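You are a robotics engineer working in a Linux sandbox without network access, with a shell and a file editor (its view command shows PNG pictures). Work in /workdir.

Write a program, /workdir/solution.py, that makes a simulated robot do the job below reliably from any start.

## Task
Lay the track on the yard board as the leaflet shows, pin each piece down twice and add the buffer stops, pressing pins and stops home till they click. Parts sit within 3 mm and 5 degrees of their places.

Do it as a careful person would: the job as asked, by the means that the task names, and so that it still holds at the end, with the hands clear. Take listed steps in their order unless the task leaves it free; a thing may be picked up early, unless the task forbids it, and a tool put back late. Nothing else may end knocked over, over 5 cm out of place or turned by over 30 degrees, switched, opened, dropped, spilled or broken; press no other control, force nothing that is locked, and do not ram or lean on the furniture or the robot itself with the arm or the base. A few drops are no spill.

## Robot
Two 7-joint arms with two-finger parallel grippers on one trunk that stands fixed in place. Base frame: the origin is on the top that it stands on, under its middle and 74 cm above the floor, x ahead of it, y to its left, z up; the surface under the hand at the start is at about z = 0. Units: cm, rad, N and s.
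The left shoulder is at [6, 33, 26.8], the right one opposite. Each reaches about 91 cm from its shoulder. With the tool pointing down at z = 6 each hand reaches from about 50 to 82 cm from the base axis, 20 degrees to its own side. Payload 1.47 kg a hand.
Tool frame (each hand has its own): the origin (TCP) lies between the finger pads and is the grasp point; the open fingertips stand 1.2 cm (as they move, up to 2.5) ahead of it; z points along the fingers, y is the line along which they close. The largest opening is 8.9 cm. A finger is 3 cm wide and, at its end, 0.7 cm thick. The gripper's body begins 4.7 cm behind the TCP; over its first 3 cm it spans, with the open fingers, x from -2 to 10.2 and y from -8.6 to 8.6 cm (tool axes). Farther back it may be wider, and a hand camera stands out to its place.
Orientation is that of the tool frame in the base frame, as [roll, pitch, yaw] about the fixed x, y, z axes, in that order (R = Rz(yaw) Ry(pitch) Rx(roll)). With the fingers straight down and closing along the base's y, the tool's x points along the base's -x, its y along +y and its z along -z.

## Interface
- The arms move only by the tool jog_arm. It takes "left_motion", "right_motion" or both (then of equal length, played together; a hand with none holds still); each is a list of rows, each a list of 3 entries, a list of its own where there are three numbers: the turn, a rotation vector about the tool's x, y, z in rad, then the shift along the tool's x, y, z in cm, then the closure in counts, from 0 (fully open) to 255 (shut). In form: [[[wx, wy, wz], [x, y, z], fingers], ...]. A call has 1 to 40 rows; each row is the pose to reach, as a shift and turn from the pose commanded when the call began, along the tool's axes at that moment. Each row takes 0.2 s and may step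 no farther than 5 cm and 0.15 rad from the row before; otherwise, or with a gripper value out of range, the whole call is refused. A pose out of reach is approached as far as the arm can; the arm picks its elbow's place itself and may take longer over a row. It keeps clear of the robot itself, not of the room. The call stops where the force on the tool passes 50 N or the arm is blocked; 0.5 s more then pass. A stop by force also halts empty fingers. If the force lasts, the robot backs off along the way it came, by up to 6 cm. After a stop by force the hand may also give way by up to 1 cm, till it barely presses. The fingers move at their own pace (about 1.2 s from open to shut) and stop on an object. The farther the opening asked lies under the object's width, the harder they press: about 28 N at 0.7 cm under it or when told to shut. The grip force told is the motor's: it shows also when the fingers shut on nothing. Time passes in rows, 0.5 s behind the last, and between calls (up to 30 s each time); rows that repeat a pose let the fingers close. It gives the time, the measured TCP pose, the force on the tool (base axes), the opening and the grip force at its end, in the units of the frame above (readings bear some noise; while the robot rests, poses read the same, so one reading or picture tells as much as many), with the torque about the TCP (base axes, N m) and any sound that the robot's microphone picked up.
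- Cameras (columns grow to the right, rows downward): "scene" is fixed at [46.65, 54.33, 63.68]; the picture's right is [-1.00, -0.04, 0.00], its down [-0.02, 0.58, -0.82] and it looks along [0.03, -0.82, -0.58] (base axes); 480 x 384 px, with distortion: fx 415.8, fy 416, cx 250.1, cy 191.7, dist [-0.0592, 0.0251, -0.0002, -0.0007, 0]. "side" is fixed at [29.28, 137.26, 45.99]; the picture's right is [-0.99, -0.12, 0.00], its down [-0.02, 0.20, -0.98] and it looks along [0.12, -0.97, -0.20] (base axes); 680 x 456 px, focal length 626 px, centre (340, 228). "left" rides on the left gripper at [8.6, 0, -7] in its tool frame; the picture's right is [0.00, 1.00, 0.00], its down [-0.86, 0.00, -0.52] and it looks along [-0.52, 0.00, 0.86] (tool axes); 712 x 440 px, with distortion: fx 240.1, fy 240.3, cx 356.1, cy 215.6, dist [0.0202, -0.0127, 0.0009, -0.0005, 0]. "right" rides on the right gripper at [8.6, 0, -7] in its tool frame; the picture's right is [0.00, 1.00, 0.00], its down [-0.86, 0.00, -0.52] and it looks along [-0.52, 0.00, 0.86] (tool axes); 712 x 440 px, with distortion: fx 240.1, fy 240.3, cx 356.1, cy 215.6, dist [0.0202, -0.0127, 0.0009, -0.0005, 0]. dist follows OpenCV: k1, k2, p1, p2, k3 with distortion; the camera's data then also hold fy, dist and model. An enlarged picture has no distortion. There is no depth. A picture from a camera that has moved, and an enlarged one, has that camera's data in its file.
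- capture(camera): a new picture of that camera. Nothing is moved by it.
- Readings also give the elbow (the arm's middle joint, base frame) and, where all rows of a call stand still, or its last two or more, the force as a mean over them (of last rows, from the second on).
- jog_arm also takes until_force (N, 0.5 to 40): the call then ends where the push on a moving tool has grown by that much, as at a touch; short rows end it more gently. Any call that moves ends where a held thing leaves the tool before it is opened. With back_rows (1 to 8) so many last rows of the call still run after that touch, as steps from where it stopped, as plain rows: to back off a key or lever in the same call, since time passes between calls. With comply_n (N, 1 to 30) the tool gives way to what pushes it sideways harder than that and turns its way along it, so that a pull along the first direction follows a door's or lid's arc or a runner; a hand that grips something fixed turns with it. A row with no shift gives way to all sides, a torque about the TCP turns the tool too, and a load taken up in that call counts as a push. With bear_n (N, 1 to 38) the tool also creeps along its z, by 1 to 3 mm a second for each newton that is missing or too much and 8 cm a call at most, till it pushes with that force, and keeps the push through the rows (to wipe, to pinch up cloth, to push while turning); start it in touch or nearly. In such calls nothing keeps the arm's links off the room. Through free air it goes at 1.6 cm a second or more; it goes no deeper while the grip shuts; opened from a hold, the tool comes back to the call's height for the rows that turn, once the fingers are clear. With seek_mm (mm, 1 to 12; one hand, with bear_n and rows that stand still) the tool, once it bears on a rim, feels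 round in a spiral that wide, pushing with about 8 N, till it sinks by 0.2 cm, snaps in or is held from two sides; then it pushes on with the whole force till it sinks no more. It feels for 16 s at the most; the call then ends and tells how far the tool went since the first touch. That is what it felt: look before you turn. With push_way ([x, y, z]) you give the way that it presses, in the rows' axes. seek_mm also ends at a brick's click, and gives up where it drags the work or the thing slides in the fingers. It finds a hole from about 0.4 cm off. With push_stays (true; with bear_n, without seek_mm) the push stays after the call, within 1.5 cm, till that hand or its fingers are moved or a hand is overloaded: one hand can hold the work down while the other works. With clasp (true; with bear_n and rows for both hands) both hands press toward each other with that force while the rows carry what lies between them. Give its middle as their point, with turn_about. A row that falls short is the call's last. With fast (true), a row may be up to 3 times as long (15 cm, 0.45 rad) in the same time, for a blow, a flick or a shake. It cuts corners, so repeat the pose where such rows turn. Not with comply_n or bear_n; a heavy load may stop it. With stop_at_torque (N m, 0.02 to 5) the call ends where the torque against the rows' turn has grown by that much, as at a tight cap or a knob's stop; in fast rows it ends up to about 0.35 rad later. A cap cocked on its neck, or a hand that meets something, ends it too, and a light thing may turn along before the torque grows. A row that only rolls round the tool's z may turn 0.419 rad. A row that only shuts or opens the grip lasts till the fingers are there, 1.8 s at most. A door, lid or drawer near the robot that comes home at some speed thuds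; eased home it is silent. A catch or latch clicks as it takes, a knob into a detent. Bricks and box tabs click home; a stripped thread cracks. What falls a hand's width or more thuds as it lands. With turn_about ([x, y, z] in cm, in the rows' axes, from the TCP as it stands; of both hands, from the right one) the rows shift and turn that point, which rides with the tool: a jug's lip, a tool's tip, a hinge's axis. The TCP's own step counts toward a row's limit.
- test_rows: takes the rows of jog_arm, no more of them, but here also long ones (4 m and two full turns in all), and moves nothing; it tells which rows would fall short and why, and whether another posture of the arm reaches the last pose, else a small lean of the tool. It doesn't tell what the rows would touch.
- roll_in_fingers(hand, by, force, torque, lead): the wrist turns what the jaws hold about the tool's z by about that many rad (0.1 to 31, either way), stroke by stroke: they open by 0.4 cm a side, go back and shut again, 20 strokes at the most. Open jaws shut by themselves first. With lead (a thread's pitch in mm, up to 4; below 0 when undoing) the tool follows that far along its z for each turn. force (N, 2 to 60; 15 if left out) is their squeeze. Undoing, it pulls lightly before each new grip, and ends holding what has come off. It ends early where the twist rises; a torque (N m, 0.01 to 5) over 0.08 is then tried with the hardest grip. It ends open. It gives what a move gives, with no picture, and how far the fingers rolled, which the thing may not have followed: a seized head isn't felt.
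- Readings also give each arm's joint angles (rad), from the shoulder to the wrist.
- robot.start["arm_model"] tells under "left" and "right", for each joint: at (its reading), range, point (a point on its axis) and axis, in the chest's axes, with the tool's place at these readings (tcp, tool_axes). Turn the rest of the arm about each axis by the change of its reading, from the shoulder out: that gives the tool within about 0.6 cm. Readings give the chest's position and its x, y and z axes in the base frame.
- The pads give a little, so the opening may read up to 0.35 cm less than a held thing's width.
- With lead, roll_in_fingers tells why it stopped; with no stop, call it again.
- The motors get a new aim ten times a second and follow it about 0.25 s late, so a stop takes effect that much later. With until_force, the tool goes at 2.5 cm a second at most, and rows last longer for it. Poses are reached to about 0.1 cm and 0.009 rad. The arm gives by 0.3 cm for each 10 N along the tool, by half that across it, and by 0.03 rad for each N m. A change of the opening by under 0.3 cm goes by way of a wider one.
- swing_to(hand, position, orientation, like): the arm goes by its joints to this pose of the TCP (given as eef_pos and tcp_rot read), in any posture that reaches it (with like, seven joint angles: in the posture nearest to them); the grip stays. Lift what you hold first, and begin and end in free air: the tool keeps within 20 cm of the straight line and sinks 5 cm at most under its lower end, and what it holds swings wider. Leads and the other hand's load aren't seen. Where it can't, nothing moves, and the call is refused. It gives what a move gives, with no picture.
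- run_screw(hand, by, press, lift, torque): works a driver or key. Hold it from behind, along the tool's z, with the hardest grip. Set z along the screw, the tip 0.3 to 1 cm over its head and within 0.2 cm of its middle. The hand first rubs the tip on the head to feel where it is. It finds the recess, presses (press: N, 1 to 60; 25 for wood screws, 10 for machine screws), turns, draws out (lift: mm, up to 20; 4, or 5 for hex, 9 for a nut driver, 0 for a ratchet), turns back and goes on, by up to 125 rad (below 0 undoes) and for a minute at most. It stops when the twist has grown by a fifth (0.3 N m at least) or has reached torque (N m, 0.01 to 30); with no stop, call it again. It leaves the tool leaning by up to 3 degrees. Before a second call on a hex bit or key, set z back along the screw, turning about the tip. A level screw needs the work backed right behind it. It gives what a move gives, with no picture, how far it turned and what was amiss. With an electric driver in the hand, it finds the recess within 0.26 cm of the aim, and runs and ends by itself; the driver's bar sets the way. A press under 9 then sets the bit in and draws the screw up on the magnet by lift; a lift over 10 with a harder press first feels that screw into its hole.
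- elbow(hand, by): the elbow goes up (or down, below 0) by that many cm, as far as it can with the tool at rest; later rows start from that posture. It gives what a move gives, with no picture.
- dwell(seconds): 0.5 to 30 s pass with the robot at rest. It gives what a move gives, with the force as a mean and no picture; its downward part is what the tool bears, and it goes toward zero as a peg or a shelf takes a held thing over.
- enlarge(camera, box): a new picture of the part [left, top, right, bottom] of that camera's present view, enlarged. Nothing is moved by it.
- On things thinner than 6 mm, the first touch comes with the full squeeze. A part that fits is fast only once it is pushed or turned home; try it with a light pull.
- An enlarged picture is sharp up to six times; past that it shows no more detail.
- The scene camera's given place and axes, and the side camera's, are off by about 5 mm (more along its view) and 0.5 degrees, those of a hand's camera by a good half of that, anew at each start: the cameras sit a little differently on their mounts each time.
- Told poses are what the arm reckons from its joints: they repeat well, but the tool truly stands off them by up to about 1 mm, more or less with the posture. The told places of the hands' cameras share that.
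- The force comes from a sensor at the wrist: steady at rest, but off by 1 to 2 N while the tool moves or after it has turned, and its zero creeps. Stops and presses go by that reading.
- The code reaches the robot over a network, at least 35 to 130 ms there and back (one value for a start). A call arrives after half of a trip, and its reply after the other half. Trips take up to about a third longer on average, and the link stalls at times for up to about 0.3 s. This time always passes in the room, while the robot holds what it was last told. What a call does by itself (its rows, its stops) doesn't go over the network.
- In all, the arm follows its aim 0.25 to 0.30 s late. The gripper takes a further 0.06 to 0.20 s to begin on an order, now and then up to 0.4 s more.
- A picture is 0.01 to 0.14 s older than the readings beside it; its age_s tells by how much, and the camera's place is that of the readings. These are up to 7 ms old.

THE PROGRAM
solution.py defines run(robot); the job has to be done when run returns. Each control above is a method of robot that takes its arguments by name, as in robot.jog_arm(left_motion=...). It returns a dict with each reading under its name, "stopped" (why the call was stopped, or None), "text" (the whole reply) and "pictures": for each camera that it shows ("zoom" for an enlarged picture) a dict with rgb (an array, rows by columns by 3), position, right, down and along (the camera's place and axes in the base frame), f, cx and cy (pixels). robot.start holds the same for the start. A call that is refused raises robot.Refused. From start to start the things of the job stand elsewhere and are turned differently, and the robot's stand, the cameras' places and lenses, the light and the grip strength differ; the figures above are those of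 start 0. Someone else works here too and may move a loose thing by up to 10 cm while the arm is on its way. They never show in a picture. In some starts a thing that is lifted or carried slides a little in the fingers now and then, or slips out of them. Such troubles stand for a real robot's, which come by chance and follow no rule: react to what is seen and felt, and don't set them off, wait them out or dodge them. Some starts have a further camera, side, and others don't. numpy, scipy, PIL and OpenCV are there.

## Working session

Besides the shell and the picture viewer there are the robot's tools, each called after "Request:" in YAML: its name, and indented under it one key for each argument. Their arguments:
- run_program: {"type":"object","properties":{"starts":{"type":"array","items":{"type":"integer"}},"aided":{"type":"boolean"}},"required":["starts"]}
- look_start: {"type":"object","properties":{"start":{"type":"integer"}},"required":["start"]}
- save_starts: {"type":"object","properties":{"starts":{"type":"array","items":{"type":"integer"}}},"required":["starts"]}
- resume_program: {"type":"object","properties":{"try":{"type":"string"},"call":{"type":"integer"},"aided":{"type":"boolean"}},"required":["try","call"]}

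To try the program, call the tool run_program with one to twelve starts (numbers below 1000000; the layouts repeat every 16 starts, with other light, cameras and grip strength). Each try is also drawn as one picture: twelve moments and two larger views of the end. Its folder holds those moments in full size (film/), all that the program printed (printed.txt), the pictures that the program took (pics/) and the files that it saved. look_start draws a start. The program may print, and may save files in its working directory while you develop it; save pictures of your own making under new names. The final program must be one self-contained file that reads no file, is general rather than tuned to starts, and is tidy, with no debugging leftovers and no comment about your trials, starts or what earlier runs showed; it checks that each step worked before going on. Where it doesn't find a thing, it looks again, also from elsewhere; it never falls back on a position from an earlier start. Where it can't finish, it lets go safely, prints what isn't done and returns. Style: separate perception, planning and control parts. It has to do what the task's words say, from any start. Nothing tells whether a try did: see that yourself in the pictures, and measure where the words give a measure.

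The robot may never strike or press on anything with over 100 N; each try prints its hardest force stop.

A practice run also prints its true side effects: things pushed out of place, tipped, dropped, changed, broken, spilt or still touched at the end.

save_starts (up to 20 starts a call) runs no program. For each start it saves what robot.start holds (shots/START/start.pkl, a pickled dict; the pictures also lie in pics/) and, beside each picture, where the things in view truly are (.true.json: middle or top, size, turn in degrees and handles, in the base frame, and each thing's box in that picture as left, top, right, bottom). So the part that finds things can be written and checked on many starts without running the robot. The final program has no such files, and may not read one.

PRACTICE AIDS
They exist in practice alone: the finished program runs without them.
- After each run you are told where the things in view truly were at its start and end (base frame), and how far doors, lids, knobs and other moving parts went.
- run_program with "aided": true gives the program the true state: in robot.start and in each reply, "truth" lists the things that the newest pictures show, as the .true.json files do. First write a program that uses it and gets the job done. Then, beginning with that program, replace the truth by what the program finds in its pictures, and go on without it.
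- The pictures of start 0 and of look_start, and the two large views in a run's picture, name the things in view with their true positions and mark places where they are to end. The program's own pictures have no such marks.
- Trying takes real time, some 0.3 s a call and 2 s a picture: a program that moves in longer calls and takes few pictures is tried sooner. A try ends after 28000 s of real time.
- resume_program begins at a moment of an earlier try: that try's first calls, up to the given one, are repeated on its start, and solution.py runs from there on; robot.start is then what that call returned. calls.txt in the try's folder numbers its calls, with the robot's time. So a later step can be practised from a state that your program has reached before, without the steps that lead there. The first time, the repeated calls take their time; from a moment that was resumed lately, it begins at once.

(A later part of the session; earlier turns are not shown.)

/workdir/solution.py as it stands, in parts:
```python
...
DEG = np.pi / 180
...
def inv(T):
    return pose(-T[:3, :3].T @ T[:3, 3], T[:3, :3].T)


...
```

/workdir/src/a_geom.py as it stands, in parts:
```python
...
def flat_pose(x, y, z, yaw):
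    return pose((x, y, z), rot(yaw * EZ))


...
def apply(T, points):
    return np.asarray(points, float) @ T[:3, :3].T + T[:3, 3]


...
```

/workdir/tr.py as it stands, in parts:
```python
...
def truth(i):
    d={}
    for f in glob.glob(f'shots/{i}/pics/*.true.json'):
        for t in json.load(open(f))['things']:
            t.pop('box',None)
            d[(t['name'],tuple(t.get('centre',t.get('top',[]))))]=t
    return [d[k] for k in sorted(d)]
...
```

```bash
cd /workdir && cat src/e0_hand.py exp/dbg.py exp/e10.py lib.py sh.py
```

```text
# ======================================================================================
# Control
# ======================================================================================

class Link:
    """The line to the robot, which keeps the newest readings and counts the clicks that it hears."""

    def __init__(self, robot):
        self.robot = robot
        self.readings = dict(robot.start)
        self.clicks = 0

    def call(self, name, **arguments):
        try:
            reply = getattr(self.robot, name)(**arguments)
        except self.robot.Refused as refusal:
            raise Trouble(f"{name} was refused: {refusal}") from None
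        self.readings.update(reply)
        heard = " ".join(line for line in reply["text"].splitlines() if line.startswith("heard"))
        self.clicks += "snap" in heard or "click" in heard
        return reply


class Hand:
    """One arm with its gripper and its camera."""

    def __init__(self, link, side):
        start = link.robot.start
        self.link, self.side, self.other = link, side, None
        self.load, self.held_width, self.lost_at = None, 0.0, None
        self.planner = Planner(ArmModel(start, side))
        self.lens = View(start["pictures"][side])
        self.mount = inv(self.tool) @ self.lens.frame
        self.aim = self.tool
        self.asked_opening = self.opening

    def reading(self, name):
        return np.array(self.link.readings[f"{self.side}_{name}"], float)

    @property
    def tool(self):
        return pose(self.reading("eef_pos"), Rotation.from_euler("xyz", self.reading("tcp_rot")).as_matrix())

    @property
    def posture(self):
        return self.reading("joint angles")

    @property
    def opening(self):
        return float(self.reading("grip_width"))

    @property
    def force(self):
        return self.reading("force")

    def spheres(self):
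        centres, radii = arm_spheres(self.planner.model, self.posture, self.opening)
        return centres[0], radii

    def look(self, point=None, radius=None):
        """A picture: the whole view, or enlarged to show that radius round a point."""
        if point is None:
            picture = self.link.call("capture", camera=self.side)["pictures"][self.side]
        else:
            lens = self.lens
            lens.frame = self.tool @ self.mount
            size = np.array([lens.width, lens.height])
            half = size * np.clip(radius * lens.scale(point) / lens.height, 1 / 12, 0.49)
            middle = np.clip(lens.project(point), half, size - half)
            box = [int(round(edge)) for edge in (*(middle - half), *(middle + half))]
            picture = self.link.call("enlarge", camera=self.side, box=box)["pictures"]["zoom"]
        return View(picture, self.tool, self.mount, self.opening)

    def move(self, *targets, step=3.0, wait=0, **options):
        """Go through the poses in straight lines, step cm a row, and stand still for wait more rows."""
        counts = int(round(255 * np.clip(1 - self.asked_opening / FULL_OPENING, 0, 1)))
        rows, last = [], self.aim
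        for target in targets or [self.aim]:
            length, angle = pose_gap(last, target)
            count = int(max(1, np.ceil(length / step), np.ceil(angle / 0.12)))
            change = inv(last) @ target
            for share in np.arange(1, count + 1) / count:
                row = inv(self.aim) @ last @ pose(share * change[:3, 3], rot(share * rotvec(change[:3, :3])))
                rows.append([rotvec(row[:3, :3]).tolist(), row[:3, 3].tolist(), counts])
            last = target
        reply = self.link.call("jog_arm", **{self.side + "_motion": rows + rows[-1:] * wait}, **options)
        fell_short = "out of reach" in reply["text"]
        self.aim = self.tool if reply["stopped"] or fell_short else last
        self.check_grip()
        if fell_short or (reply["stopped"] and not options):
            raise Trouble(f"the {self.side} hand did not get there: {reply['stopped'] or 'out of reach'}")
        return reply

    def grip(self, opening):
        self.asked_opening = opening
        self.move(wait=1)
        return self.opening

    def settle(self, *targets):
        """Go through the poses, and at the last take out what the joints' play leaves over."""
        self.move(*targets)
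        for _ in range(3):
            error = inv(self.tool) @ targets[-1]
            shift, twist = error[:3, 3], rotvec(error[:3, :3])
            if norm(shift) < 0.05 and norm(twist) < 0.004:
                break
            self.move(self.aim @ nudge(0.8 * np.r_[shift, twist]))

    def shift(self, *offsets, **options):
        """Move by these offsets from the present aim, one after the other."""
        return self.move(*(pose(offset) @ self.aim for offset in offsets), **options)

    def lower(self, depth, step=0.2, force=4.0):
        """Go down that far or until the hand meets something, and tell whether it did."""
        return bool(self.shift(-depth * EZ, step=max(step, depth / 38), until_force=force)["stopped"])

    def press(self, force, unloaded, most=1.5):
        """Push down bit by bit until the hand bears that force more than unloaded; tell whether something clicked."""
        top, clicks = self.tool[2, 3], self.link.clicks
        for _ in range(16):
            missing = force - (self.force - unloaded)[2]
            if missing < 0.5 or top - self.tool[2, 3] > most:
                break
            self.shift(-np.clip(missing / 30, 0.12, 0.4) * EZ, wait=1)
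        return self.link.clicks > clicks

    def ease(self):
        """Stop pushing."""
        self.move(self.tool, step=0.5)

    def rise(self):
        """Go straight up until the fingers and what they hold are over everything on the table."""
        height = CARRY_HEIGHT - lowest_point(self.aim, self.opening, self.load)
        if height > 0.2:
            self.shift(min(height, 1.5) * EZ / 2, min(height, 1.5) * EZ, height * EZ, step=1.6)

    def check_grip(self):
        """Make sure that the fingers still hold their load."""
        if self.load is not None and self.opening < max(0.6 * self.held_width, self.held_width - 0.8):
            self.lost_at, self.load = self.tool[:3, 3], None
            raise Trouble(f"the {self.side} hand lost its load")

    def let_go(self, room=1.2):
        """Open the fingers, and return the part as it was left."""
        part, self.load = self.load.moved(self.tool), None
        self.grip(self.opening + room)
        return part

    def strains(self, chains, opening=None):
        """How hard each chain of poses is for the arm; infinite where it cannot follow it."""
        strains = np.full(len(chains), np.inf)
        for strain, number, _ in self.planner.options(chains, self.posture, opening or self.opening)[::-1]:
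            strains[number] = strain
        return strains

    def travel(self, chains, costs=None, may_ask_room=True):
        """Swing to the first pose of the best of these chains of poses, and return that chain's number."""
        options = self.planner.options(chains, self.posture, self.opening) if chains else []
        if costs is not None:
            options.sort(key=lambda option: option[0] + costs[option[1]])
        load = None if self.load is None else self.load.corners()
        for tries in (2, 12):
            other = self.other.spheres()
            for _, number, goal in options[:tries]:
                if self.planner.clearance(goal, self.opening, other)[0] > 0.3:
                    route = self.planner.route(self.posture, goal, self.opening, other, load)
                    if route:
                        for posture in route:
                            self.swing(posture)
                        return number
            if options and may_ask_room and self.other.load is None:
                self.other.make_room()
        raise Trouble(f"the {self.side} arm finds no clear way")

    def make_room(self):
        """Go to this arm's own side, out of the other one's way."""
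        place = self.planner.model.shoulder * (1, 1, 0) + ((32, 2, 20) if self.side == "left" else (48, -14, 20))
        if norm(self.tool[:3, 3] - place) > 1:
            self.travel([[pose(place, pointing_down(yaw))] for yaw in compass(8)], may_ask_room=False)

    def claim(self, point, radius):
        """Have the other arm leave the space over that spot."""
        centres, radii = self.other.spheres()
        if self.other.load is None and (norm((centres - point)[:, :2]) - radii)[4:].min() < radius:
            self.other.make_room()

    def swing(self, posture):
        target = self.planner.model.forward(posture)[0][0]
        reply = self.link.call("swing_to", hand=self.side, position=target[:3, 3].tolist(), like=posture.tolist(),
                               orientation=Rotation.from_matrix(target[:3, :3]).as_euler("xyz").tolist())
        self.aim = self.tool if reply["stopped"] else target
        self.check_grip()
        if reply["stopped"]:
            raise Trouble(f"the {self.side} arm's swing ended early: {reply['stopped']}")


import time,pickle
np.set_printoptions(precision=2,suppress=True,linewidth=250)
LOG=open('log.txt','w')
def log(*a): print(*a,file=LOG,flush=True)
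_call=Link.call
NCALL=[0]; HANDS={}
def _c(self,name,**k):
    NCALL[0]+=1; t=time.time()
    try: r=_call(self,name,**k)
    except Trouble as e: log('#',NCALL[0],'REFUSED',e); raise
    h=k.get('hand') or k.get('camera') or ('left' if 'left_motion' in k else 'right')
    if name in('capture','enlarge'):
        p=r['pictures']['zoom' if name=='enlarge' else h]
        R=self.readings
        pickle.dump(dict(cam=h,pic={a:b for a,b in p.items() if a!='rgb'},sig=int(np.asarray(p['rgb'],np.int64).sum()),read={a:b for a,b in R.items() if a.startswith(('left_','right_'))},truth=r.get('truth'),mount=HANDS[h].mount if h in HANDS else None),open('v%04d.pkl'%NCALL[0],'wb'))
        log('#',NCALL[0],name,h,k.get('box',''))
    elif name!='test_rows':
        log('#',NCALL[0],name[:5],h[0],'t',r['time'],r[h+'_eef_pos'],'F',r[h+'_force'],'w',r[h+'_grip_width'],r[h+'_grip_force'],{a:b for a,b in k.items() if a in('until_force','bear_n','seek_mm','comply_n')} or '',r['stopped'] or '',[l for l in r['text'].split('\n') if not l.startswith(('left_','right_','time','chest','stopped','hardest','stops so')) and 'joints allow' not in l] or '')
    return r
Link.call=_c
def mkhands(robot):
    link=Link(robot); L,R=Hand(link,'left'),Hand(link,'right'); L.other=R; R.other=L
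    HANDS.update(left=L,right=R)
    return link,L,R
def viewpose(h,c,dist,yaw,tilt=31.2,up=.3):
    R=pointing_down(yaw*DEG,tilt*DEG); A=R@h.mount[:3,:3]
    return pose(np.array(c)-dist*unit(A@[0,-up,1])-R@h.mount[:3,3],R)

def calib(h,B):
    c=apply(B,[20 if h.side=='left' else 0,-36,22])
    h.travel([[pose(c,pointing_down(y*DEG,20*DEG))] for y in (45,25,65,0,90)])
    V=[]
    for w in (2.0,8.9):
        h.grip(w); V.append(h.look(apply(h.tool,[0,0,1.5]),1.8+w*.35))
    h.mount=mount_from_fingers(V,h.mount); log('MOUNT',h.side,repr(h.mount.round(5).tolist()))
def shot(h,c,dist,radius,yaws=range(0,360,45),tilts=(10,),up=.3):
    h.travel([[viewpose(h,c,dist,y,t,up)] for y in yaws for t in tilts]); return h.look(c,radius)
def tru(link,name,near):
    T=[t for t in link.readings['truth'] if name in t['name']]
    t=min(T,key=lambda t:norm(np.array(t['centre'])-near)); return t['centre'],t['yaw'],t['tilt']
def stereo(hands,point,radius,distance,across=None,nearby=()):
    best=None
    for lean in (0,20*DEG,35*DEG):
        for rank,h in enumerate(hands):
            pairs,costs=stereo_choices(point,distance,h.mount,across,h.planner.room,nearby,lean)
            if pairs:
                tot=h.strains(pairs)+costs+2*rank
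                if best is None or tot.min()<best[0]: best=(tot.min(),h,pairs,costs)
        if best and best[0]<3+5*lean: break
    _,h,pairs,costs=best
    h.claim(point,radius+8)
    k=h.travel(pairs,costs); a=h.look(point,radius); h.move(pairs[k][1],step=4.5); b=h.look(point,radius)
    log('PAIR',NCALL[0]-2,NCALL[0],h.side,point.tolist(),radius,round(best[0],1),round(costs[k],1))
    return a,b
def run(robot):
    link,L,R=mkhands(robot)
    V=[]
    for k,p in robot.start['pictures'].items():
        if k!='side': V.append(View(p,*((HANDS[k].tool,HANDS[k].mount,8.9) if k in HANDS else ())))
    board=max((spot_board(v,np.array([45.,0,0]),80,.4,compass(144)) for v in V),key=lambda r:r[1])[0]
    B=bench_frame(V,board)
    for h in (L,R): h.planner.room=ROBOT_STAND+room_behind(B)
    calib(L,B); L.make_room(); calib(R,B)
    V=stereo([R],apply(B,[0,0,2]),19,36,bearing(B[:3,0]))
    board=max((spot_board(v,board[:3,3],36,.2,bearing(board[:3,0])+np.arange(-8,8.1,.5)*DEG) for v in V),key=lambda r:r[1])[0]
    board=fit_board(V,board); B=board if board[:3,0]@B[:3,0]>0 else board@turn(np.pi*EZ)
    log('BOARD',board[:2,3],bearing(board[:3,0])/DEG)
    pts=[]
    for u in (-32,-6,20,46):
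        a,b=stereo([R,L],apply(B,[u,-13,1]),20,42,bearing(B[:3,0]))
        for oa in red_patches(a):
            for ob in red_patches(b):
                E=np.array([a.eye,b.eye]);D=np.array([a.rays(oa.middle),b.rays(ob.middle)]); p=meeting_point(E,D); q=apply(inv(B),p)
                if norm(np.cross(p-E[0],D[0]))<.3 and -.5<p[2]<5 and abs(q[0]-u)<16 and all(norm(p-o)>1.2 for o in pts): pts.append(p)
    log('N',len(pts))
    cork=[Box(B,(22.2,-18,0),(39.8,-11.5,2.4)),Box(B,(-28.5,-8,0),(28.5,8,2.1))]
    L.grip(2);R.grip(3)
    for p in sorted(pts,key=lambda p:norm(p[:2]-[6,33])):
        try: stereo([L,R],p,4.5,20,None,cork)
        except Trouble as e: log('skip',p,e)
    for u,v in ((11,-19),(-12,-15),(-32,-22)):
        stereo([R],apply(B,[u,v,2]),8,24,bearing(B[:3,0]))
import glob,pickle,os,sys,time,json
from PIL import Image
for _f in sorted(glob.glob('/workdir/src/*.py')): exec(compile(open(_f).read(),_f,'exec'))
np.set_printoptions(precision=3,suppress=True,linewidth=200)
def save(f,a): Image.fromarray(np.clip(np.asarray(a),0,255).astype(np.uint8)).save(f)
def start(i): return pickle.load(open(f'shots/{i}/start.pkl','rb'))
def toolof(r,h): return pose(r[h+'_eef_pos'],Rotation.from_euler('xyz',r[h+'_tcp_rot']).as_matrix())
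def views(d,only=None):
    ix=f'{d}/index.json'
    if not os.path.exists(ix): json.dump({str(int(np.array(Image.open(f).convert('RGB'),np.int64).sum())):f for f in glob.glob(d+'/pics/*.png')},open(ix,'w'))
    sig=json.load(open(ix)); out={}
    for f in sorted(glob.glob(d+'/v*.pkl')):
        n=int(f[-8:-4])
        if only is not None and n not in only: continue
        r=pickle.load(open(f,'rb'))
        if str(r['sig']) not in sig: continue
        r['pic']['rgb']=np.array(Image.open(sig[str(r['sig'])]).convert('RGB')); v=View(r['pic']); v.told=v.frame; v.cam=r['cam']; v.truth=r['truth']; v.read=r['read']; v.n=n
        if v.cam in('left','right'): v.tool=toolof(r['read'],v.cam); v.opening=r['read'][v.cam+'_grip_width']
        if r.get('mount') is not None: v.frame=v.tool@r['mount']
        elif (d,v.cam) in MOUNTS: v.frame=v.tool@MOUNTS[d,v.cam]
        out[n]=v
    return out
def ortho(v,F,x0,x1,y0,y1,z,res):
    X,Y=np.meshgrid(np.arange(x0,x1,res),np.arange(y1,y0,-res)); m=v.project(apply(F,np.stack([X,Y,X*0+z],-1))).astype(np.float32)
    return cv2.remap(v.rgb,m[...,0],m[...,1],cv2.INTER_LINEAR)
def grid(ims,n):
    h=max(i.shape[0] for i in ims);w=max(i.shape[1] for i in ims)
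    M=np.zeros((h*((len(ims)+n-1)//n),w*n,3),np.uint8)
    for k,i in enumerate(ims): M[k//n*h:k//n*h+i.shape[0],k%n*w:k%n*w+i.shape[1]]=np.clip(i if i.ndim==3 else i[...,None],0,255)
    return M
def label(im,t): 
    im=np.ascontiguousarray(np.clip(im,0,255).astype(np.uint8)); cv2.putText(im,str(t),(3,14),0,.5,(0,255,255),1,cv2.LINE_AA); return im
MOUNTS=pickle.load(open('/workdir/exp/mounts.pkl','rb')) if os.path.exists('/workdir/exp/mounts.pkl') else {}
NOM=pose([8.6,0,-7],Rotation.from_matrix(np.array([[0,1,0],[-.8556,0,-.5177],[-.5177,0,.8556]]).T).as_matrix())
def runs(p): return sorted(glob.glob('runs/%s_*'%p),key=lambda s:int(s.split('start')[1]))
def trueboard(d):
    import tr
    t=[t for t in tr.truth(int(d.split('start')[1])%16) if t['name']=='yard board'][0]; return flat_pose(*t['centre'][:2],0,t['yaw']*DEG)
def drawpin(v,P,o=None,r=2.4,size=260):
    c=v.project(apply(P,[0,0,.6])); s=size/(2*r*v.scale(P[:3,3])); A=np.array([[s,0,size/2-s*c[0]],[0,s,size/2-s*c[1]]])
    im=np.ascontiguousarray(np.clip(cv2.warpAffine(v.rgb,A,(size,size),flags=cv2.INTER_CUBIC)*1.3,0,255).astype(np.uint8)); f=lambda p:np.round((p*s+A[:,2])*16).astype(np.int32)
    m=np.zeros((size,size),np.uint8)
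    for so in HEAD_SOLIDS: cv2.fillConvexPoly(m,cv2.convexHull(f(v.project(apply(P,so)))),1,shift=4)
    for k in cv2.findContours(m,cv2.RETR_EXTERNAL,cv2.CHAIN_APPROX_NONE)[0]:
        for p in k[::3,0]: im[p[1],p[0]]=(0,255,0)
    cv2.circle(im,tuple(int(x) for x in f(v.project(apply(P,[0,0,NEEDLE_END])))),40,(0,255,0),1,cv2.LINE_AA,4)
    if o is not None:
        for p in f(o.pixels[::2])//16:
            if 0<=p[0]<size and 0<=p[1]<size: im[p[1],p[0]]=(0,200,255)
    return im
def pairs(d):
    V=views(d); out=[]
    for l in open(d+'/log.txt'):
        if l.startswith('PAIR'):
            w=l.split(); p=np.array(eval(l[l.index('['):l.index(']')+1])); r=float(l[l.index(']')+1:].split()[0])
            if int(w[1]) in V and int(w[2]) in V: out.append(((V[int(w[1])],V[int(w[2])]),p,r))
    return out
def truepins(d):
    import tr
    return [t for t in tr.truth(int(d.split('start')[1])%16) if t['name']=='push pin']
def crop(v,p,r,size=260,gain=1.3):
    c=v.project(p); s=size/(2*r*v.scale(p)); A=np.array([[s,0,size/2-s*c[0]],[0,s,size/2-s*c[1]]])
    im=np.ascontiguousarray(np.clip(cv2.warpAffine(v.rgb,A,(size,size),flags=cv2.INTER_CUBIC)*gain,0,255).astype(np.uint8))
    return im,lambda P:np.round((v.project(P)*s+A[:,2])*16).astype(np.int32)
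import sys,os
from lib import *
a=os.environ['A'].split(); d=runs(a[0])[0] if '_' not in a[0] else 'runs/'+a[0].replace('_','_start'); lo,hi=int(a[1]),int(a[2]); f=float(a[3]) if len(a)>3 else .55
V=views(d,range(lo,hi+1))
save('v/a.png',grid([label(cv2.resize(v.rgb*1.2,None,fx=f*712/v.width,fy=f*712/v.width,interpolation=cv2.INTER_AREA),'%d%s'%(v.n,v.cam[0])) for v in V.values()],min(len(V),int(1600/(712*f)))))
```

```bash
cd /workdir && cat exp/e6.py exp/s12.py exp/e7.py exp/e8.py exp/e9.py
```

```text
def run(robot):
    link,L,R,B=setup(robot)
    goal=B@LAYOUT[0][1]; G=apply(goal,rings_of('point'))
    v=shot(R,G.mean(0),21,10,[-45,-25,135,115],(20,)); P=flat_fit(rings_of('point'),[find_ring(v,g,.8) for g in G],2.1)
    g=pose([4,0.15,.6+fingertip(3.6)],pointing_down(np.pi))
    R.travel([[raised(P@g,8),P@g]]); R.move(P@g); R.grip(0); R.move(raised(P@g,1.5))
    for it in range(2):
        held=apply(R.tool@inv(g),rings_of('point')); q=[find_ring(R.look(p,2),p,.8) for p in held]; log('held',(q-held)@B[:3,:3])
        q[1]=q[0]+unit(q[1]-q[0])*norm(held[1]-held[0])
        g=inv(flat_fit(rings_of('point'),q,(R.tool@inv(g))[2,3]))@R.tool
        R.settle(raised(goal@g,1.3 if it==0 else .6),.07)
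    R.move(raised(goal@g,-.2),step=.1,until_force=4); log('placed',(R.tool-goal@g)[:3,3])
    R.grip(5); R.move(raised(goal@g,8))
    for p in G:
        v=shot(R,p,18,2.5,tilts=(20,)); q=find_ring(v,p,.8); log('laid',None if q is None else (q-p)@B[:3,:3],tru(link,'point',p))
    pin=getpin(L,np.array([24.7,6.1,.6]))
    a=unit(pin[:3,2]*[1,1,0])
    g=pose(pin[:3,3]*[1,1,0]+a*(.85+.2+1.6)+[0,0,.12+fingertip(0)],axes_from(-EZ,a))
    L.grip(2); L.travel([[raised(g,7),g]]); L.move(g); L.look(pin[:3,3],3); L.grip(0); pinL=inv(L.tool)@pin; L.move(raised(g,8)); L.look()
    log(tru(link,'pin',L.tool[:3,3]))
    TL=pose([42,2,26],axes_from([0,-1,-1],[0,1,-1]))
    L.travel([[TL]]); pin=L.tool@pinL
    def take(pin): return pose(pin[:3,3]+pin[:3,2]*(.6-fingertip(1.2)),axes_from(pin[:3,2],L.tool[:3,2]))
    R.grip(3); R.travel([[backed(take(pin),8),take(pin)]])
    O=[outl(R.look(pin[:3,3],3),pin[:3,3])]; R.look()
    R.move(backed(take(pin),2.5)); O.append(outl(R.look(pin[:3,3],2.5),pin[:3,3]))
    p2,cost=fit_pin(O,pin); log('fit',(p2-pin)[:3,3]@R.tool[:3,:3],(p2-pin)[:3,2]@R.tool[:3,:3],cost/sum(len(o.pixels) for o in O),apply(p2,[0,0,.75]),tru(link,'pin',L.tool[:3,3]))
    R.move(take(pin),step=.5); R.look(pin[:3,3],2.5); R.grip(0); R.look(pin[:3,3],2.5); log('FL',L.force); L.grip(2); L.move(backed(L.aim,1.2))
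    R.look(apply(pin,[0,0,1]),2);L.look(apply(pin,[0,0,1]),2); log(tru(link,'pin',L.tool[:3,3]))
    R.move(backed(R.aim,6)); log('PINR',(inv(R.tool)@backed(p2,6)).round(4).tolist())
ML= [[0.00431, -0.85527, -0.51817, 8.88803], [0.99999, 0.00317, 0.00308, 0.03654], [-0.00099, -0.51818, 0.85527, -7.51435], [0.0, 0.0, 0.0, 1.0]]
MR= [[-0.00134, -0.85581, -0.51728, 8.45541], [0.99999, -0.00284, 0.0021, -0.07462], [-0.00327, -0.51728, 0.85581, -6.62679], [0.0, 0.0, 0.0, 1.0]]
B12= [[-0.70803, -0.70618, 0.0, 47.38309], [0.70618, -0.70803, 0.0, -41.67627], [0.0, 0.0, 1.0, 0.0], [0.0, 0.0, 0.0, 1.0]]
S0={'arm_model': {'left': {'at': [0.82606, 0.09809, 0.0466, 1.64096, -0.00471, 1.4022, -2.26718], 'range': [[-3.05433, 3.05433], [-2.02458, 2.05949], [-3.05433, 3.05433], [-0.05236, 3.15905], [-3.05433, 3.05433], [-1.65806, 3.10669], [-3.05433, 3.05433]], 'point': [[6.0, 33.0, 0.0], [6.0, 33.0, 0.0], [7.95, 30.89, 29.16], [11.3, 26.89, 28.65], [33.86, 0.04, 30.56], [33.86, 0.04, 30.56], [38.74, -5.79, 20.86]], 'axis': [[0.0, 0.0, -1.0], [0.7353, 0.6778, 0.0], [-0.0664, 0.072, -0.9952], [0.7659, 0.643, -0.0046], [-0.6334, 0.7556, 0.1673], [0.7664, 0.6424, 0.0001], [-0.0004, 0.0003, 1.0]], 'slides': [False, False, False, False, False, False, False], 'tcp': [38.75, -5.79, 5.88], 'tool_axes': [[-1.0, -0.0012, -0.0004], [-0.0012, 1.0, -0.0003], [0.0004, -0.0003, -1.0]]}, 'right': {'at': [-1.39242, -0.35954, 0.8025, 2.10888, 0.26512, 1.298, 2.44416], 'range': [[-3.05433, 3.05433], [-2.02458, 2.05949], [-3.05433, 3.05433], [-0.05236, 3.15905], [-3.05433, 3.05433], [-1.65806, 3.10669], [-3.05433, 3.05433]], 'point': [[6.0, -33.0, 0.0], [6.0, -33.0, 0.0], [4.17, -22.86, 27.43], [8.49, -25.55, 28.71], [36.65, -46.43, 26.68], [36.65, -46.43, 26.68], [42.48, -51.31, 16.97]], 'axis': [[0.0, 0.0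, 1.0], [0.9841, 0.1774, 0.0], [-0.0624, 0.3462, 0.9361], [0.5644, 0.7858, -0.253], [0.7388, -0.6176, -0.2698], [0.6412, 0.7674, -0.0007], [-0.0007, -0.0004, -1.0]], 'slides': [False, False, False, False, False, False, False], 'tcp': [42.47, -51.31, 1.99], 'tool_axes': [[-1.0, -0.0014, 0.0007], [-0.0014, 1.0, -0.0004], [-0.0007, -0.0004, -1.0]]}}, 'chest position': [-0.0, -0.02, 26.79], 'chest axes': [[1.0, 0.0004, 0.0], [-0.0004, 1.0, 0.0], [0.0, 0.0, 1.0]], 'left_tcp_rot': [-3.141, 0.0, -3.14], 'right_tcp_rot': [3.141, 0.0, -3.14], 'left_eef_pos': [38.75, -5.77, 32.69], 'right_eef_pos': [42.49, -51.31, 28.79]}
P0={'left': {'position': np.array([30.15, -5.81, 39.74]), 'right': np.array([-0.001,  1.   ,  0.   ]), 'down': np.array([0.855, 0.001, 0.518]), 'along': np.array([ 0.518,  0.001, -0.855]), 'f': 240.1, 'cx': 356.1, 'cy': 215.6, 'fy': 240.3, 'dist': np.array([ 0.02 , -0.013,  0.001, -0.001,  0.   ]), 'model': 'radial', 'age_s': 0.035}, 'right': {'position': np.array([ 33.82, -51.24,  35.82]), 'right': np.array([-0.001,  1.   ,  0.001]), 'down': np.array([0.856, 0.001, 0.518]), 'along': np.array([ 0.518,  0.001, -0.856]), 'f': 240.1, 'cx': 356.1, 'cy': 215.6, 'fy': 240.3, 'dist': np.array([ 0.02 , -0.013,  0.001, -0.001,  0.   ]), 'model': 'radial', 'age_s': 0.019}}
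def setup(robot):
    global ArmModel
    AM=ArmModel; ArmModel=lambda s,side:AM(S0,side)
    robot.start['pictures']={h:dict(P0[h],rgb=np.zeros((440,712,3))) for h in P0}
    link,L,R=mkhands(robot); B=np.array(B12); L.mount=np.array(ML); R.mount=np.array(MR)
    for h in (L,R):
        h.planner.room+=room_behind(B); h.mount[:3,:3]=Rotation.from_matrix(h.mount[:3,:3]).as_matrix()
        if h.reading('grip_force')>5: h.asked_opening=0
    B[:3,:3]=Rotation.from_matrix(B[:3,:3]).as_matrix()
    return link,L,R,B
def outl(v,c): return min(red_patches(v,c[2]) if c[2]<5 else red_all(v),key=lambda o:norm(o.middle-v.project(c)))
def red_all(v):
    n,l,st,m=cv2.connectedComponentsWithStats(red_mask(v).astype(np.uint8)); return [Outline(v,l==k) for k in range(1,n) if st[k,4]>300]
def getpin(h,c):
    O=[]
    k=h.travel([[viewpose(h,c,20,y,5,.2),viewpose(h,c,20,y,35,.2)] for y in range(0,360,45)])
    O.append(outl(h.look(c,3.5),c)); h.move(viewpose(h,c,20,45*k,35,.2)); O.append(outl(h.look(c,3.5),c))
    p=O[0].view.on_level(O[0].middle,c[2]); P,cost=fit_pin(O,pin_pose(p,unit(c-p))); log('pin',apply(P,[0,0,.75]),P[:3,2],cost/sum(len(o.pixels) for o in O)); return P
def run(robot):
    link,L,R,B=setup(robot)
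    goal=B@LAYOUT[0][1]; G=apply(goal,rings_of('point'))
    A=pointing_down(-45*DEG); tip=np.array([0.15,0,4.19])
    def at(p): return pose(p-A@tip,A)
    def trace(name,p,depth,lim=12):
        R.move(at(p+EZ)); R.settle(at(p+.25*EZ),.05); R.move(wait=2); f0=R.force; out=[]
        base=R.aim; e=(apply(R.tool,tip)-p)@B[:3,:3]
        for z in np.arange(.15,depth+.26,.15):
            r=R.move(raised(base,-z),wait=1); f=R.force-f0
            out.append('%.2f:%.1f(%.0f,%.0f)'%(p[2]-apply(R.tool,tip)[2],f[2],*(f@B[:3,:3])[:2])+(' SOUND' if 'click' in r['text'] else ''))
            if f[2]>lim: break
        log('T',name,e,' '.join(out)); R.look(apply(R.tool,[0,0,3]),2.2)
    def out(p): R.move(raised(R.aim,.5),wait=1); R.move(raised(R.aim,2),step=.5); R.move(at(p+2*EZ)); log('T',tru(link,'point',p),tru(link,'pin',p),R.opening)
    H=apply(B,HOLES)
    def stereo(p,f,name):
        E=[];D=[]
        for d in ((-8.5,0),(0,0),(-5,7),(-5,-7)):
            R.move(at(p+2*EZ+A@[*d,0])); v=R.look(p,1.5); q=f(v,p,.8); E.append(v.eye); D.append(unit(q-v.eye))
        E=np.array(E);D=np.array(D)
        log('T',name,apply(inv(B),[meeting_point(E[:2],D[:2]),meeting_point(E[2:],D[2:])]))
    R.move(at(G[0]+2*EZ))
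    stereo(G[0],find_ring,'ring0'); stereo(G[1],find_ring,'ring1'); stereo(H[2],find_hole,'hole2'); stereo(H[4],find_hole,'hole4')
    for p in (H[4]-B[:3,0],H[2]+B[:3,0],G[1]+B[:3,0]):
        R.move(at(p+2*EZ),at(p+.3*EZ)); R.move(at(p-.4*EZ),step=.05,until_force=1.5); log('T touch',R.tool[2,3]); R.look(apply(R.tool,[0,0,3.5]),1.5); R.move(at(p+2.5*EZ))
    R.move(raised(R.aim,6))
    T=pose([45,-5,24],pointing_down(0)); R.travel([[T]])
    c=apply(T,[0,0,2.8])
    for t in (-45,-60):
        L.travel([[viewpose(L,c,24,90,t,0)]]); L.look(c,2.5)
    R.look(c,2)
E=0
def run(robot):
    link,L,R,B=setup(robot)
    S=flat_pose(26.205,-11.888,0,bearing([.277,-.959]))@pose([1.28,0,0])
    goal=B@pose(SOCKETS[0]); log(link.readings.get('truth') and [t for t in link.readings['truth'] if 'stop' in t['name']])
    gs=[pose([0,0,1.0+fingertip(3)],pointing_down(y)) for y in (np.pi,)]
    R.grip(5); g=gs[R.travel([[raised(S@g,6),S@g] for g in gs])]
    R.move(S@g); R.grip(0); R.move(raised(S@g,5)); R.look(apply(R.tool,[0,0,2]),3)
    R.travel([[raised(goal@g,4),goal@g]],floor=4); 
    for du,dv in ((.45,0),(-.45,0),(.3,0),(-.3,0),(.15,0),(-.15,0),(0,.3),(0,.15)):
        T=pose(B[:3,:3]@[du,dv,0])@goal@g
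        R.settle(raised(T,.3),.05); R.move(raised(R.aim,-.55),step=.08,wait=2); log('T',(du,dv),(R.tool-goal@g)[:3,3]@B[:3,:3],R.force@B[:3,:3]); R.move(raised(R.aim,.7))
    R.settle(raised(goal@g,.3),.05); R.look(apply(R.tool,[0,0,2]),3); out=[]; base=R.aim
    for z in np.arange(.2,4,.2):
        r=R.move(raised(base,-z),wait=1); f=R.force
        out.append('%.2f:%.1f(%.0f,%.0f)'%((goal@g-R.tool)[2,3],f[2],*(f@B[:3,:3])[:2]))
        if f[2]>25: break
    log('T',*out,(R.tool-goal@g)[:3,3]@B[:3,:3]); R.move(raised(R.tool,0)); R.grip(5); R.move(raised(R.aim,6)); R.look(goal[:3,3],4)
    log('T',[t for t in link.readings['truth'] if 'stop' in t['name']])
    # shoulder height
    R.grip(0)
    for p in ([5,-5.4],[5,-3.3]):
        T=pose(apply(B,[*p,BOARD_TOP+fingertip(0)]),pointing_down(-45*DEG)); R.move(raised(T,5),raised(T,.9)); R.move(raised(T,-.3),step=.05,until_force=2); log('T touch',(R.tool-T)[2,3]); R.move(raised(T,5))
def run(robot):
    link,L,R=mkhands(robot)
    t=[t for t in robot.start['truth'] if t['name']=='yard board'][0]
    B=flat_pose(*t['centre'][:2],0,135*DEG)
    for h in (L,R): h.planner.room+=room_behind(B)
    L.make_room(); R.grip(3.2)
    for p in ([26.2,3.33,4.9],[21.6,3.33,5.7],[26.2,-3.33,4.9]):
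        for y in (-45,135):
            T=pose(apply(B,p),pointing_down(y*DEG))
            try:
                R.travel([[raised(T,4),T]],floor=4); q0=R.posture; R.move(T); e=(R.tool-T)[:3,3]; q1=R.posture
                for k in range(3): R.move(raised(T,.5),wait=3)
                R.move(raised(T,4)); log('T',p,y,e,q0,q1,R.posture,R.planner.clearance(R.posture,3.2))
            except Trouble as e: log('T',p,y,e)
```

```bash
cd /workdir && ls runs shots runs/021_start16 | head -120; cat tr.py chk.py; python3 - <<'E'
import tr
for t in tr.truth(0): print(t)
E
```

```text
runs:
002_start12
003_start15
004_start12
006_start12
007_start12
007_start9
008_start0
008_start1
008_start10
008_start13
008_start14
008_start15
008_start2
008_start3
008_start4
008_start5
008_start6
008_start7
009_start12
010_start12
011_start12
012_start12
013_start12
014_start12
015_start12
016_start12
017_start12
018_start1
019_start12
021_start16
021_start17
021_start19
021_start20
021_start21
021_start22
021_start24
021_start25
021_start26
021_start29
021_start30
021_start31

runs/021_start16:
calls.txt
film
film.png
index.json
log.txt
pics
printed.txt
solution.py
v0003.pkl
v0005.pkl
v0009.pkl
v0011.pkl
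v0013.pkl
v0015.pkl
v0017.pkl
v0019.pkl
v0021.pkl
v0023.pkl
v0025.pkl
v0027.pkl
v0032.pkl
v0034.pkl
v0040.pkl
v0042.pkl
v0044.pkl
v0046.pkl
v0048.pkl
v0050.pkl
v0052.pkl
v0054.pkl
v0056.pkl
v0058.pkl
v0060.pkl
v0062.pkl
v0064.pkl
v0066.pkl
v0068.pkl
v0070.pkl
v0072.pkl
v0074.pkl
v0076.pkl
v0078.pkl
v0080.pkl
v0082.pkl
v0084.pkl
v0086.pkl
v0089.pkl
v0091.pkl
v0093.pkl
v0095.pkl
v0097.pkl
v0099.pkl

shots:
0
1
10
100
1005
11
12
13
14
15
16
17
18
19
2
20
21
22
23
24
25
26
import json,glob,pickle,sys
def truth(i):
    d={}
    for f in glob.glob(f'shots/{i}/pics/*.true.json'):
        for t in json.load(open(f))['things']:
            t.pop('box',None)
            d[(t['name'],tuple(t.get('centre',t.get('top',[]))))]=t
    return [d[k] for k in sorted(d)]
if __name__=='__main__':
  for i in map(int,sys.argv[1:]):
    s=pickle.load(open(f'shots/{i}/start.pkl','rb'))
    print('==',i,s['left_eef_pos'],s['right_eef_pos'],s['left_tcp_rot'],s['right_tcp_rot'],s['chest position'],list(s['pictures']),s['pictures']['scene']['position'])
    for t in truth(i):
        if t['name']=='push pin': continue
        print('  ',t['name'][-14:],t['centre'],t['size'],t['yaw'],t['tilt'],{k:v for k,v in t.items() if k not in('name','centre','size','yaw','tilt','foot_top_z')})
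    print('   pins',[(*t['centre'],t['tilt']) for t in truth(i) if t['name']=='push pin'])
import dis,builtins,types,os,sys
src=open('/workdir/solution.py').read(); os.makedirs('/tmp/chk',exist_ok=True); os.chdir('/tmp/chk')
code=compile(src,'solution.py','exec'); g={}; exec(code,g)
used=set(); attrs=set()
def walk(c):
    for i in dis.get_instructions(c):
        if i.opname in('LOAD_GLOBAL','LOAD_NAME'): used.add(i.argval)
        if i.opname=='LOAD_ATTR': attrs.add(i.argval)
        if i.opname=='LOAD_GLOBAL' and i.argval not in g and not hasattr(builtins,i.argval): print('UNDEFINED',i.argval,c.co_name,i.positions.lineno)
    for k in c.co_consts:
        if isinstance(k,types.CodeType): walk(k)
walk(code)
if os.environ.get('UNUSED'):
    print('unused',[k for k in g if k not in used and not k.startswith('__')],[k+'.'+m for k,c in g.items() if isinstance(c,type) and c.__module__=='builtins' for m in vars(c) if m not in attrs and not m.startswith('__')])
{'name': 'ballasted curved track', 'centre': [65.1, -40.1, 1.8], 'size': [17.7, 4.1, 1.1], 'yaw': 134.0, 'tilt': 0, 'foot_top_z': [1.3, 2.4]}
{'name': 'ballasted straight track', 'centre': [70.1, -35.2, 1.8], 'size': [16.7, 3.3, 1.1], 'yaw': 134.0, 'tilt': 0, 'foot_top_z': [1.3, 2.4]}
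{'name': 'ballasted straight track', 'centre': [78.7, -53.9, 1.8], 'size': [16.7, 3.3, 1.1], 'yaw': 134.0, 'tilt': 0, 'foot_top_z': [1.3, 2.4]}
{'name': 'ballasted straight track', 'centre': [83.7, -49.0, 1.8], 'size': [16.7, 3.3, 1.1], 'yaw': 134.0, 'tilt': 0, 'foot_top_z': [1.3, 2.4]}
{'name': 'ballasted track point', 'centre': [51.8, -20.9, 1.8], 'size': [17.2, 6.5, 1.1], 'yaw': 135.0, 'tilt': 0, 'foot_top_z': [1.3, 2.4]}
{'name': 'push pin', 'centre': [17.7, -7.6, 0.6], 'size': [1.2, 1.2, 3.2], 'yaw': -118.0, 'tilt': 90, 'foot_top_z': [0.0, 1.2]}
{'name': 'push pin', 'centre': [27.0, -3.3, 0.6], 'size': [1.2, 1.2, 3.2], 'yaw': -128.0, 'tilt': 92, 'foot_top_z': [-0.2, 1.4]}
{'name': 'push pin', 'centre': [28.8, 7.6, 0.6], 'size': [1.2, 1.2, 3.2], 'yaw': 78.0, 'tilt': 90, 'foot_top_z': [0.0, 1.2]}
{'name': 'push pin', 'centre': [30.7, -13.1, 0.6], 'size': [1.2, 1.2, 3.2], 'yaw': 147.0, 'tilt': 90, 'foot_top_z': [-0.2, 1.3]}
{'name': 'push pin', 'centre': [41.4, -3.1, 1.2], 'size': [1.2, 1.2, 3.2], 'yaw': 147.0, 'tilt': 90, 'foot_top_z': [0.4, 1.9]}
{'name': 'push pin', 'centre': [42.8, 1.2, 0.6], 'size': [1.2, 1.2, 3.2], 'yaw': -20.0, 'tilt': 90, 'foot_top_z': [0.0, 1.2]}
{'name': 'push pin', 'centre': [45.7, -26.2, 1.6], 'size': [1.2, 1.2, 3.2], 'yaw': 5.0, 'tilt': 180, 'foot_top_z': [0.0, 3.2]}
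{'name': 'push pin', 'centre': [45.8, -9.1, 1.2], 'size': [1.2, 1.2, 3.2], 'yaw': 0.0, 'tilt': 90, 'foot_top_z': [0.4, 1.9]}
{'name': 'push pin', 'centre': [54.6, -31.5, 1.2], 'size': [1.2, 1.2, 3.2], 'yaw': -177.0, 'tilt': 90, 'foot_top_z': [0.4, 1.9]}
{'name': 'push pin', 'centre': [60.0, -15.0, 0.6], 'size': [1.2, 1.2, 3.2], 'yaw': -55.0, 'tilt': 90, 'foot_top_z': [0.0, 1.2]}
{'name': 'yard board', 'centre': [47.4, -41.7, 1.6], 'size': [57.0, 16.0, 3.2], 'yaw': 135.0, 'tilt': 0, 'foot_top_z': [0.0, 3.2]}
```

View /workdir/start0/pics/000_scene.png

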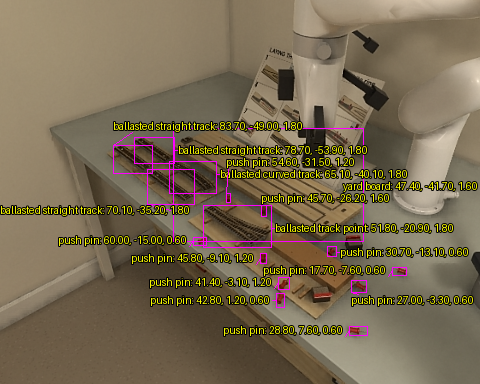

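View /workdir/start0/pics/000_right.png

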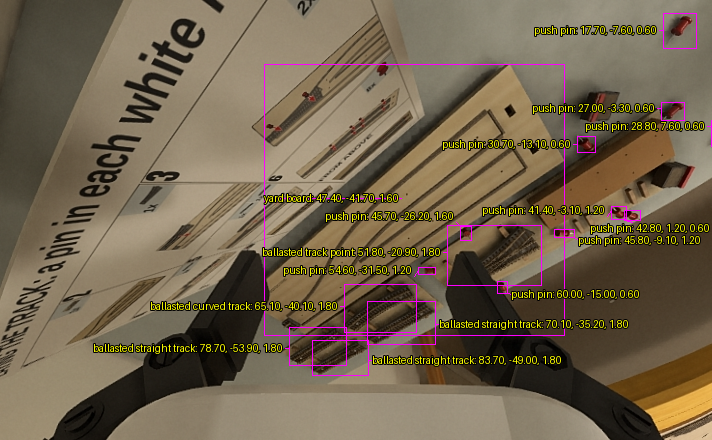

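```bash
cd /workdir && python3 - <<'E'
from lib import *
import tr
for i in range(16):
    T=tr.truth(i); b=[t for t in T if t['name']=='yard board'][0]
    y=b['yaw']+(180 if b['yaw']<0 else 0)
    B=flat_pose(*b['centre'][:2],0,y*DEG)
    f=lambda t:apply(inv(B),t['centre'])
    print('L%d'%i,'PIECES',' '.join('%s(%.0f,%.0f,y%d)'%(t['name'].replace('ballasted ','').replace('track ','')[0],*f(t)[:2],(t['yaw']-y+180)%360-180) for t in T if 'ballast' in t['name']))
    print('    ',' '.join('(%.0f,%.0f,%.1f t%d)'%(*f(t),t['tilt']) for t in sorted(T,key=lambda t:f(t)[0]) if t['name']=='push pin'))
E
cat runs/021_start16/log.txt | head -30
```

```text
L0 PIECES c(-11,-14,y-1) s(-11,-21,y-1) s(-31,-14,y-1) s(-31,-21,y-1) p(12,-18,y0)
     (2,-12,1.2 t90) (10,-28,0.6 t90) (12,-10,1.6 t180) (24,-22,1.2 t90) (32,-23,1.2 t90) (32,-8,0.6 t90) (34,-27,0.6 t90) (42,-13,0.6 t92) (45,-3,0.6 t90) (48,-22,0.6 t90)
L1 PIECES c(-11,-17,y-3) s(-11,-24,y-3) s(-30,-16,y-3) s(-31,-23,y-3) p(12,-18,y0)
     (9,-26,0.6 t90) (11,-12,1.2 t90) (15,-26,0.6 t90) (17,-28,0.6 t90) (20,-27,1.6 t180) (41,-23,1.2 t90) (41,-4,0.6 t90) (44,-20,0.6 t90) (45,-15,0.6 t90) (48,-23,0.6 t90)
L2 PIECES c(-12,-14,y1) s(-12,-21,y1) s(-32,-14,y1) s(-32,-21,y1) p(12,-18,y0)
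     (0,-20,0.6 t90) (7,-24,1.2 t90) (17,-27,0.6 t90) (35,4,0.6 t90) (36,-5,0.6 t90) (36,-9,0.6 t90) (41,-5,0.6 t90) (46,-25,0.6 t90) (47,-20,0.6 t90) (48,-2,0.6 t90)
L3 PIECES c(-13,-15,y4) s(-12,-22,y4) s(-32,-16,y4) s(-32,-23,y4) p(12,-18,y0)
     (6,-29,0.6 t90) (28,-20,1.2 t90) (31,-28,0.6 t90) (35,-9,0.6 t90) (36,4,0.6 t90) (36,-19,1.2 t90) (40,-21,1.2 t90) (40,-6,0.6 t90) (48,-13,0.6 t90) (48,-10,0.6 t90)
L4 PIECES c(-11,-15,y2) s(-11,-22,y2) s(-31,-15,y2) s(-31,-22,y2) p(12,-18,y0)
     (1,-27,0.6 t90) (5,-28,0.6 t90) (5,-23,1.3 t95) (17,-24,1.2 t90) (24,-26,1.6 t180) (36,-27,0.6 t90) (39,-27,0.6 t90) (42,-17,0.6 t92) (46,1,0.6 t90) (50,-12,0.6 t90)
L5 PIECES c(-11,-16,y-3) s(-12,-23,y-3) s(-31,-15,y-3) s(-31,-22,y-3) p(12,-18,y0)
     (7,-12,1.2 t90) (14,-9,0.6 t90) (20,-11,0.7 t93) (21,-28,0.6 t90) (27,-13,2.5 t0) (34,-6,0.6 t90) (34,-27,0.6 t90) (35,-20,1.2 t90) (42,-4,0.6 t90) (42,-22,0.6 t90)
L6 PIECES c(-11,-15,y-2) s(-11,-22,y-2) s(-30,-14,y-2) s(-31,-21,y-2) p(12,-18,y0)
     (8,-25,1.2 t90) (13,-29,0.6 t90) (26,-20,1.2 t90) (28,-29,0.6 t90) (32,-9,0.6 t90) (34,-22,1.7 t90) (34,-3,0.6 t90) (34,-19,1.2 t90) (44,-21,0.6 t90) (46,-9,0.6 t90)
L7 PIECES c(-12,-16,y-4) s(-12,-22,y-4) s(-31,-14,y-4) s(-31,-21,y-4) p(12,-18,y0)
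     (6,-25,1.2 t90) (13,-13,1.2 t90) (24,-26,0.6 t92) (27,-10,0.6 t90) (31,-9,0.6 t90) (34,-4,0.6 t90) (39,1,0.6 t90) (42,-13,0.6 t92) (45,1,0.6 t90) (52,-7,0.6 t90)
L8 PIECES c(-12,-15,y0) s(-12,-22,y0) s(-31,-15,y0) s(-31,-22,y0) p(12,-18,y0)
     (0,-19,0.6 t90) (12,-12,1.2 t90) (16,-25,1.2 t90) (27,-27,0.6 t90) (27,-19,1.2 t90) (32,4,0.6 t90) (36,-6,0.6 t90) (43,-4,0.6 t90) (44,3,0.6 t90) (44,-16,0.6 t90)
L9 PIECES c(-13,-15,y5) s(-12,-22,y5) s(-32,-16,y5) s(-31,-23,y5) p(12,-18,y0)
     (4,-12,1.2 t90) (4,-26,0.6 t90) (21,-24,1.2 t90) (24,-19,1.2 t90) (31,-27,0.6 t90) (32,-4,0.6 t90) (35,-5,0.6 t90) (37,-22,1.7 t90) (50,-16,0.6 t90) (54,-5,0.6 t90)
L10 PIECES c(-12,-16,y0) s(-12,-23,y0) s(-32,-16,y0) s(-32,-23,y0) p(12,-18,y0)
     (4,-27,0.6 t90) (10,-28,0.6 t90) (15,-11,1.2 t90) (21,-26,0.6 t91) (29,-28,0.6 t90) (32,-27,0.6 t90) (33,-4,0.6 t90) (36,-24,1.3 t96) (38,-5,0.6 t90) (41,-13,1.2 t90)
L11 PIECES c(-12,-16,y-3) s(-12,-23,y-3) s(-31,-15,y-3) s(-32,-22,y-3) p(12,-18,y0)
     (4,-13,1.2 t90) (14,-23,1.2 t90) (17,-27,0.6 t90) (21,-27,0.6 t90) (30,-28,0.6 t90) (31,-23,1.2 t90) (35,-18,2.4 t0) (35,-29,0.6 t90) (36,-8,0.6 t90) (40,1,0.6 t90)
L12 PIECES c(-12,-16,y-4) s(-12,-23,y-4) s(-31,-15,y-4) s(-32,-22,y-4) p(12,-18,y0)
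     (8,-11,1.2 t90) (11,-13,1.2 t90) (27,-12,2.5 t0) (28,-28,0.6 t90) (31,-28,0.6 t90) (32,-22,1.2 t90) (35,-23,1.5 t90) (39,-14,2.5 t0) (45,-8,0.6 t90) (50,-18,0.6 t90)
L13 PIECES c(-11,-15,y2) s(-11,-22,y2) s(-31,-15,y2) s(-30,-22,y2) p(12,-18,y0)
     (3,-29,0.6 t90) (11,-27,0.6 t90) (14,-26,0.6 t67) (29,-26,0.6 t90) (32,-20,1.2 t90) (38,-28,0.6 t90) (39,-6,0.6 t90) (43,-14,0.6 t90) (45,-21,0.6 t90) (47,-18,0.6 t90)
L14 PIECES c(-12,-14,y3) s(-12,-21,y3) s(-32,-15,y3) s(-31,-22,y3) p(12,-18,y0)
     (3,-10,0.6 t90) (10,-26,1.6 t180) (14,-13,1.2 t90) (17,-9,0.6 t90) (19,-28,0.6 t90) (21,-13,1.2 t90) (23,-28,0.6 t90) (28,-26,0.6 t67) (34,-8,0.6 t90) (43,-5,0.6 t90)
L15 PIECES c(-9,-16,y-3) s(-9,-22,y-3) s(-28,-14,y-3) s(-28,-21,y-3) p(16,-19,y-2)
     (3,-12,0.6 t90) (32,-7,0.6 t90) (37,-7,0.6 t90) (38,-28,0.6 t90) (40,-0,0.6 t90) (42,-23,1.2 t90) (47,-5,0.6 t90) (50,-12,0.6 t90) (50,-27,0.6 t90) (52,-22,0.6 t90)
# 1 swing l t 8.0 [58.62, -2.12, 22.0] F [0.6, -0.4, 0.3] w 8.87 0.1   
# 2 jog_a l t 10.1 [58.61, -2.11, 21.99] F [0.6, -0.3, 0.4] w 1.99 0.0   
# 3 enlarge left [273, 224, 437, 326]
# 4 jog_a l t 12.2 [58.61, -2.11, 21.98] F [0.6, 0.0, 0.6] w 8.87 0.0   
# 5 enlarge left [193, 175, 517, 375]
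MOUNT left [[-0.00189, -0.85537, -0.51802, 8.61436], [1.0, -0.00243, 0.00036, -0.06907], [-0.00157, -0.51802, 0.85537, -6.8639], [0.0, 0.0, 0.0, 1.0]]
# 6 swing l t 14.3 [38.02, 35.0, 20.02] F [0.9, -0.2, 0.8] w 8.87 0.1   
# 7 swing r t 17.6 [72.73, -16.17, 22.01] F [0.5, 0.4, -0.4] w 8.87 0.0   
# 8 jog_a r t 19.7 [72.73, -16.21, 22.01] F [0.4, 0.2, -0.3] w 1.99 0.2   
# 9 enlarge right [272, 227, 436, 328]
# 10 jog_a r t 22.1 [72.73, -16.21, 22.0] F [0.2, 0.3, -0.4] w 8.87 0.0   
# 11 enlarge right [192, 178, 515, 378]
MOUNT right [[0.00204, -0.85513, -0.51841, 8.42846], [0.99999, 0.00408, -0.00279, 0.12146], [0.0045, -0.5184, 0.85513, -6.80326], [0.0, 0.0, 0.0, 1.0]]
# 12 swing r t 25.6 [45.35, -30.56, 28.07] F [0.2, 0.1, -0.4] w 8.87 0.1   
# 13 enlarge right [66, 1, 512, 277]
# 14 jog_a r t 27.4 [58.64, -43.85, 28.13] F [0.1, 0.0, -0.1] w 8.87 0.1   
# 15 enlarge right [202, 2, 648, 278]
PAIR 13 15 right [47.27991179227829, -41.69555191993713, 2.0] 19 0.6 0.0
BOARD [ 47.44 -41.62] 135.01080632394925
# 16 swing r t 33.5 [74.15, -59.13, 34.72] F [0.3, 0.0, -0.3] w 8.87 0.0   
# 17 enlarge right [88, 17, 489, 264]
# 18 jog_a r t 35.4 [59.53, -44.62, 27.17] F [0.4, 0.5, -0.5] w 8.87 0.1   
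# 19 enlarge right [224, 16, 626, 264]
PAIR 17 19 right [79.26264100136073, -55.04644499296051, 1.0] 20 3.3 1.7
# 20 swing r t 37.4 [63.93, -48.96, 32.93] F [-0.1, 0.0, -0.2] w 8.87 0.1   
# 21 enlarge right [88, 16, 489, 264]
# 22 jog_a r t 40.0 [48.5, -33.48, 33.01] F [0.5, 0.4, -0.4] w 8.87 0.1   
# 23 enlarge right [224, 17, 625, 265]
PAIR 21 23 right [60.87439753963629, -36.665136486971384, 1.0] 20 0.3 0.0
# 24 swing r t 41.4 [45.58, -30.6, 32.92] F [0.4, 0.3, -0.3] w 8.87 0.0   
```

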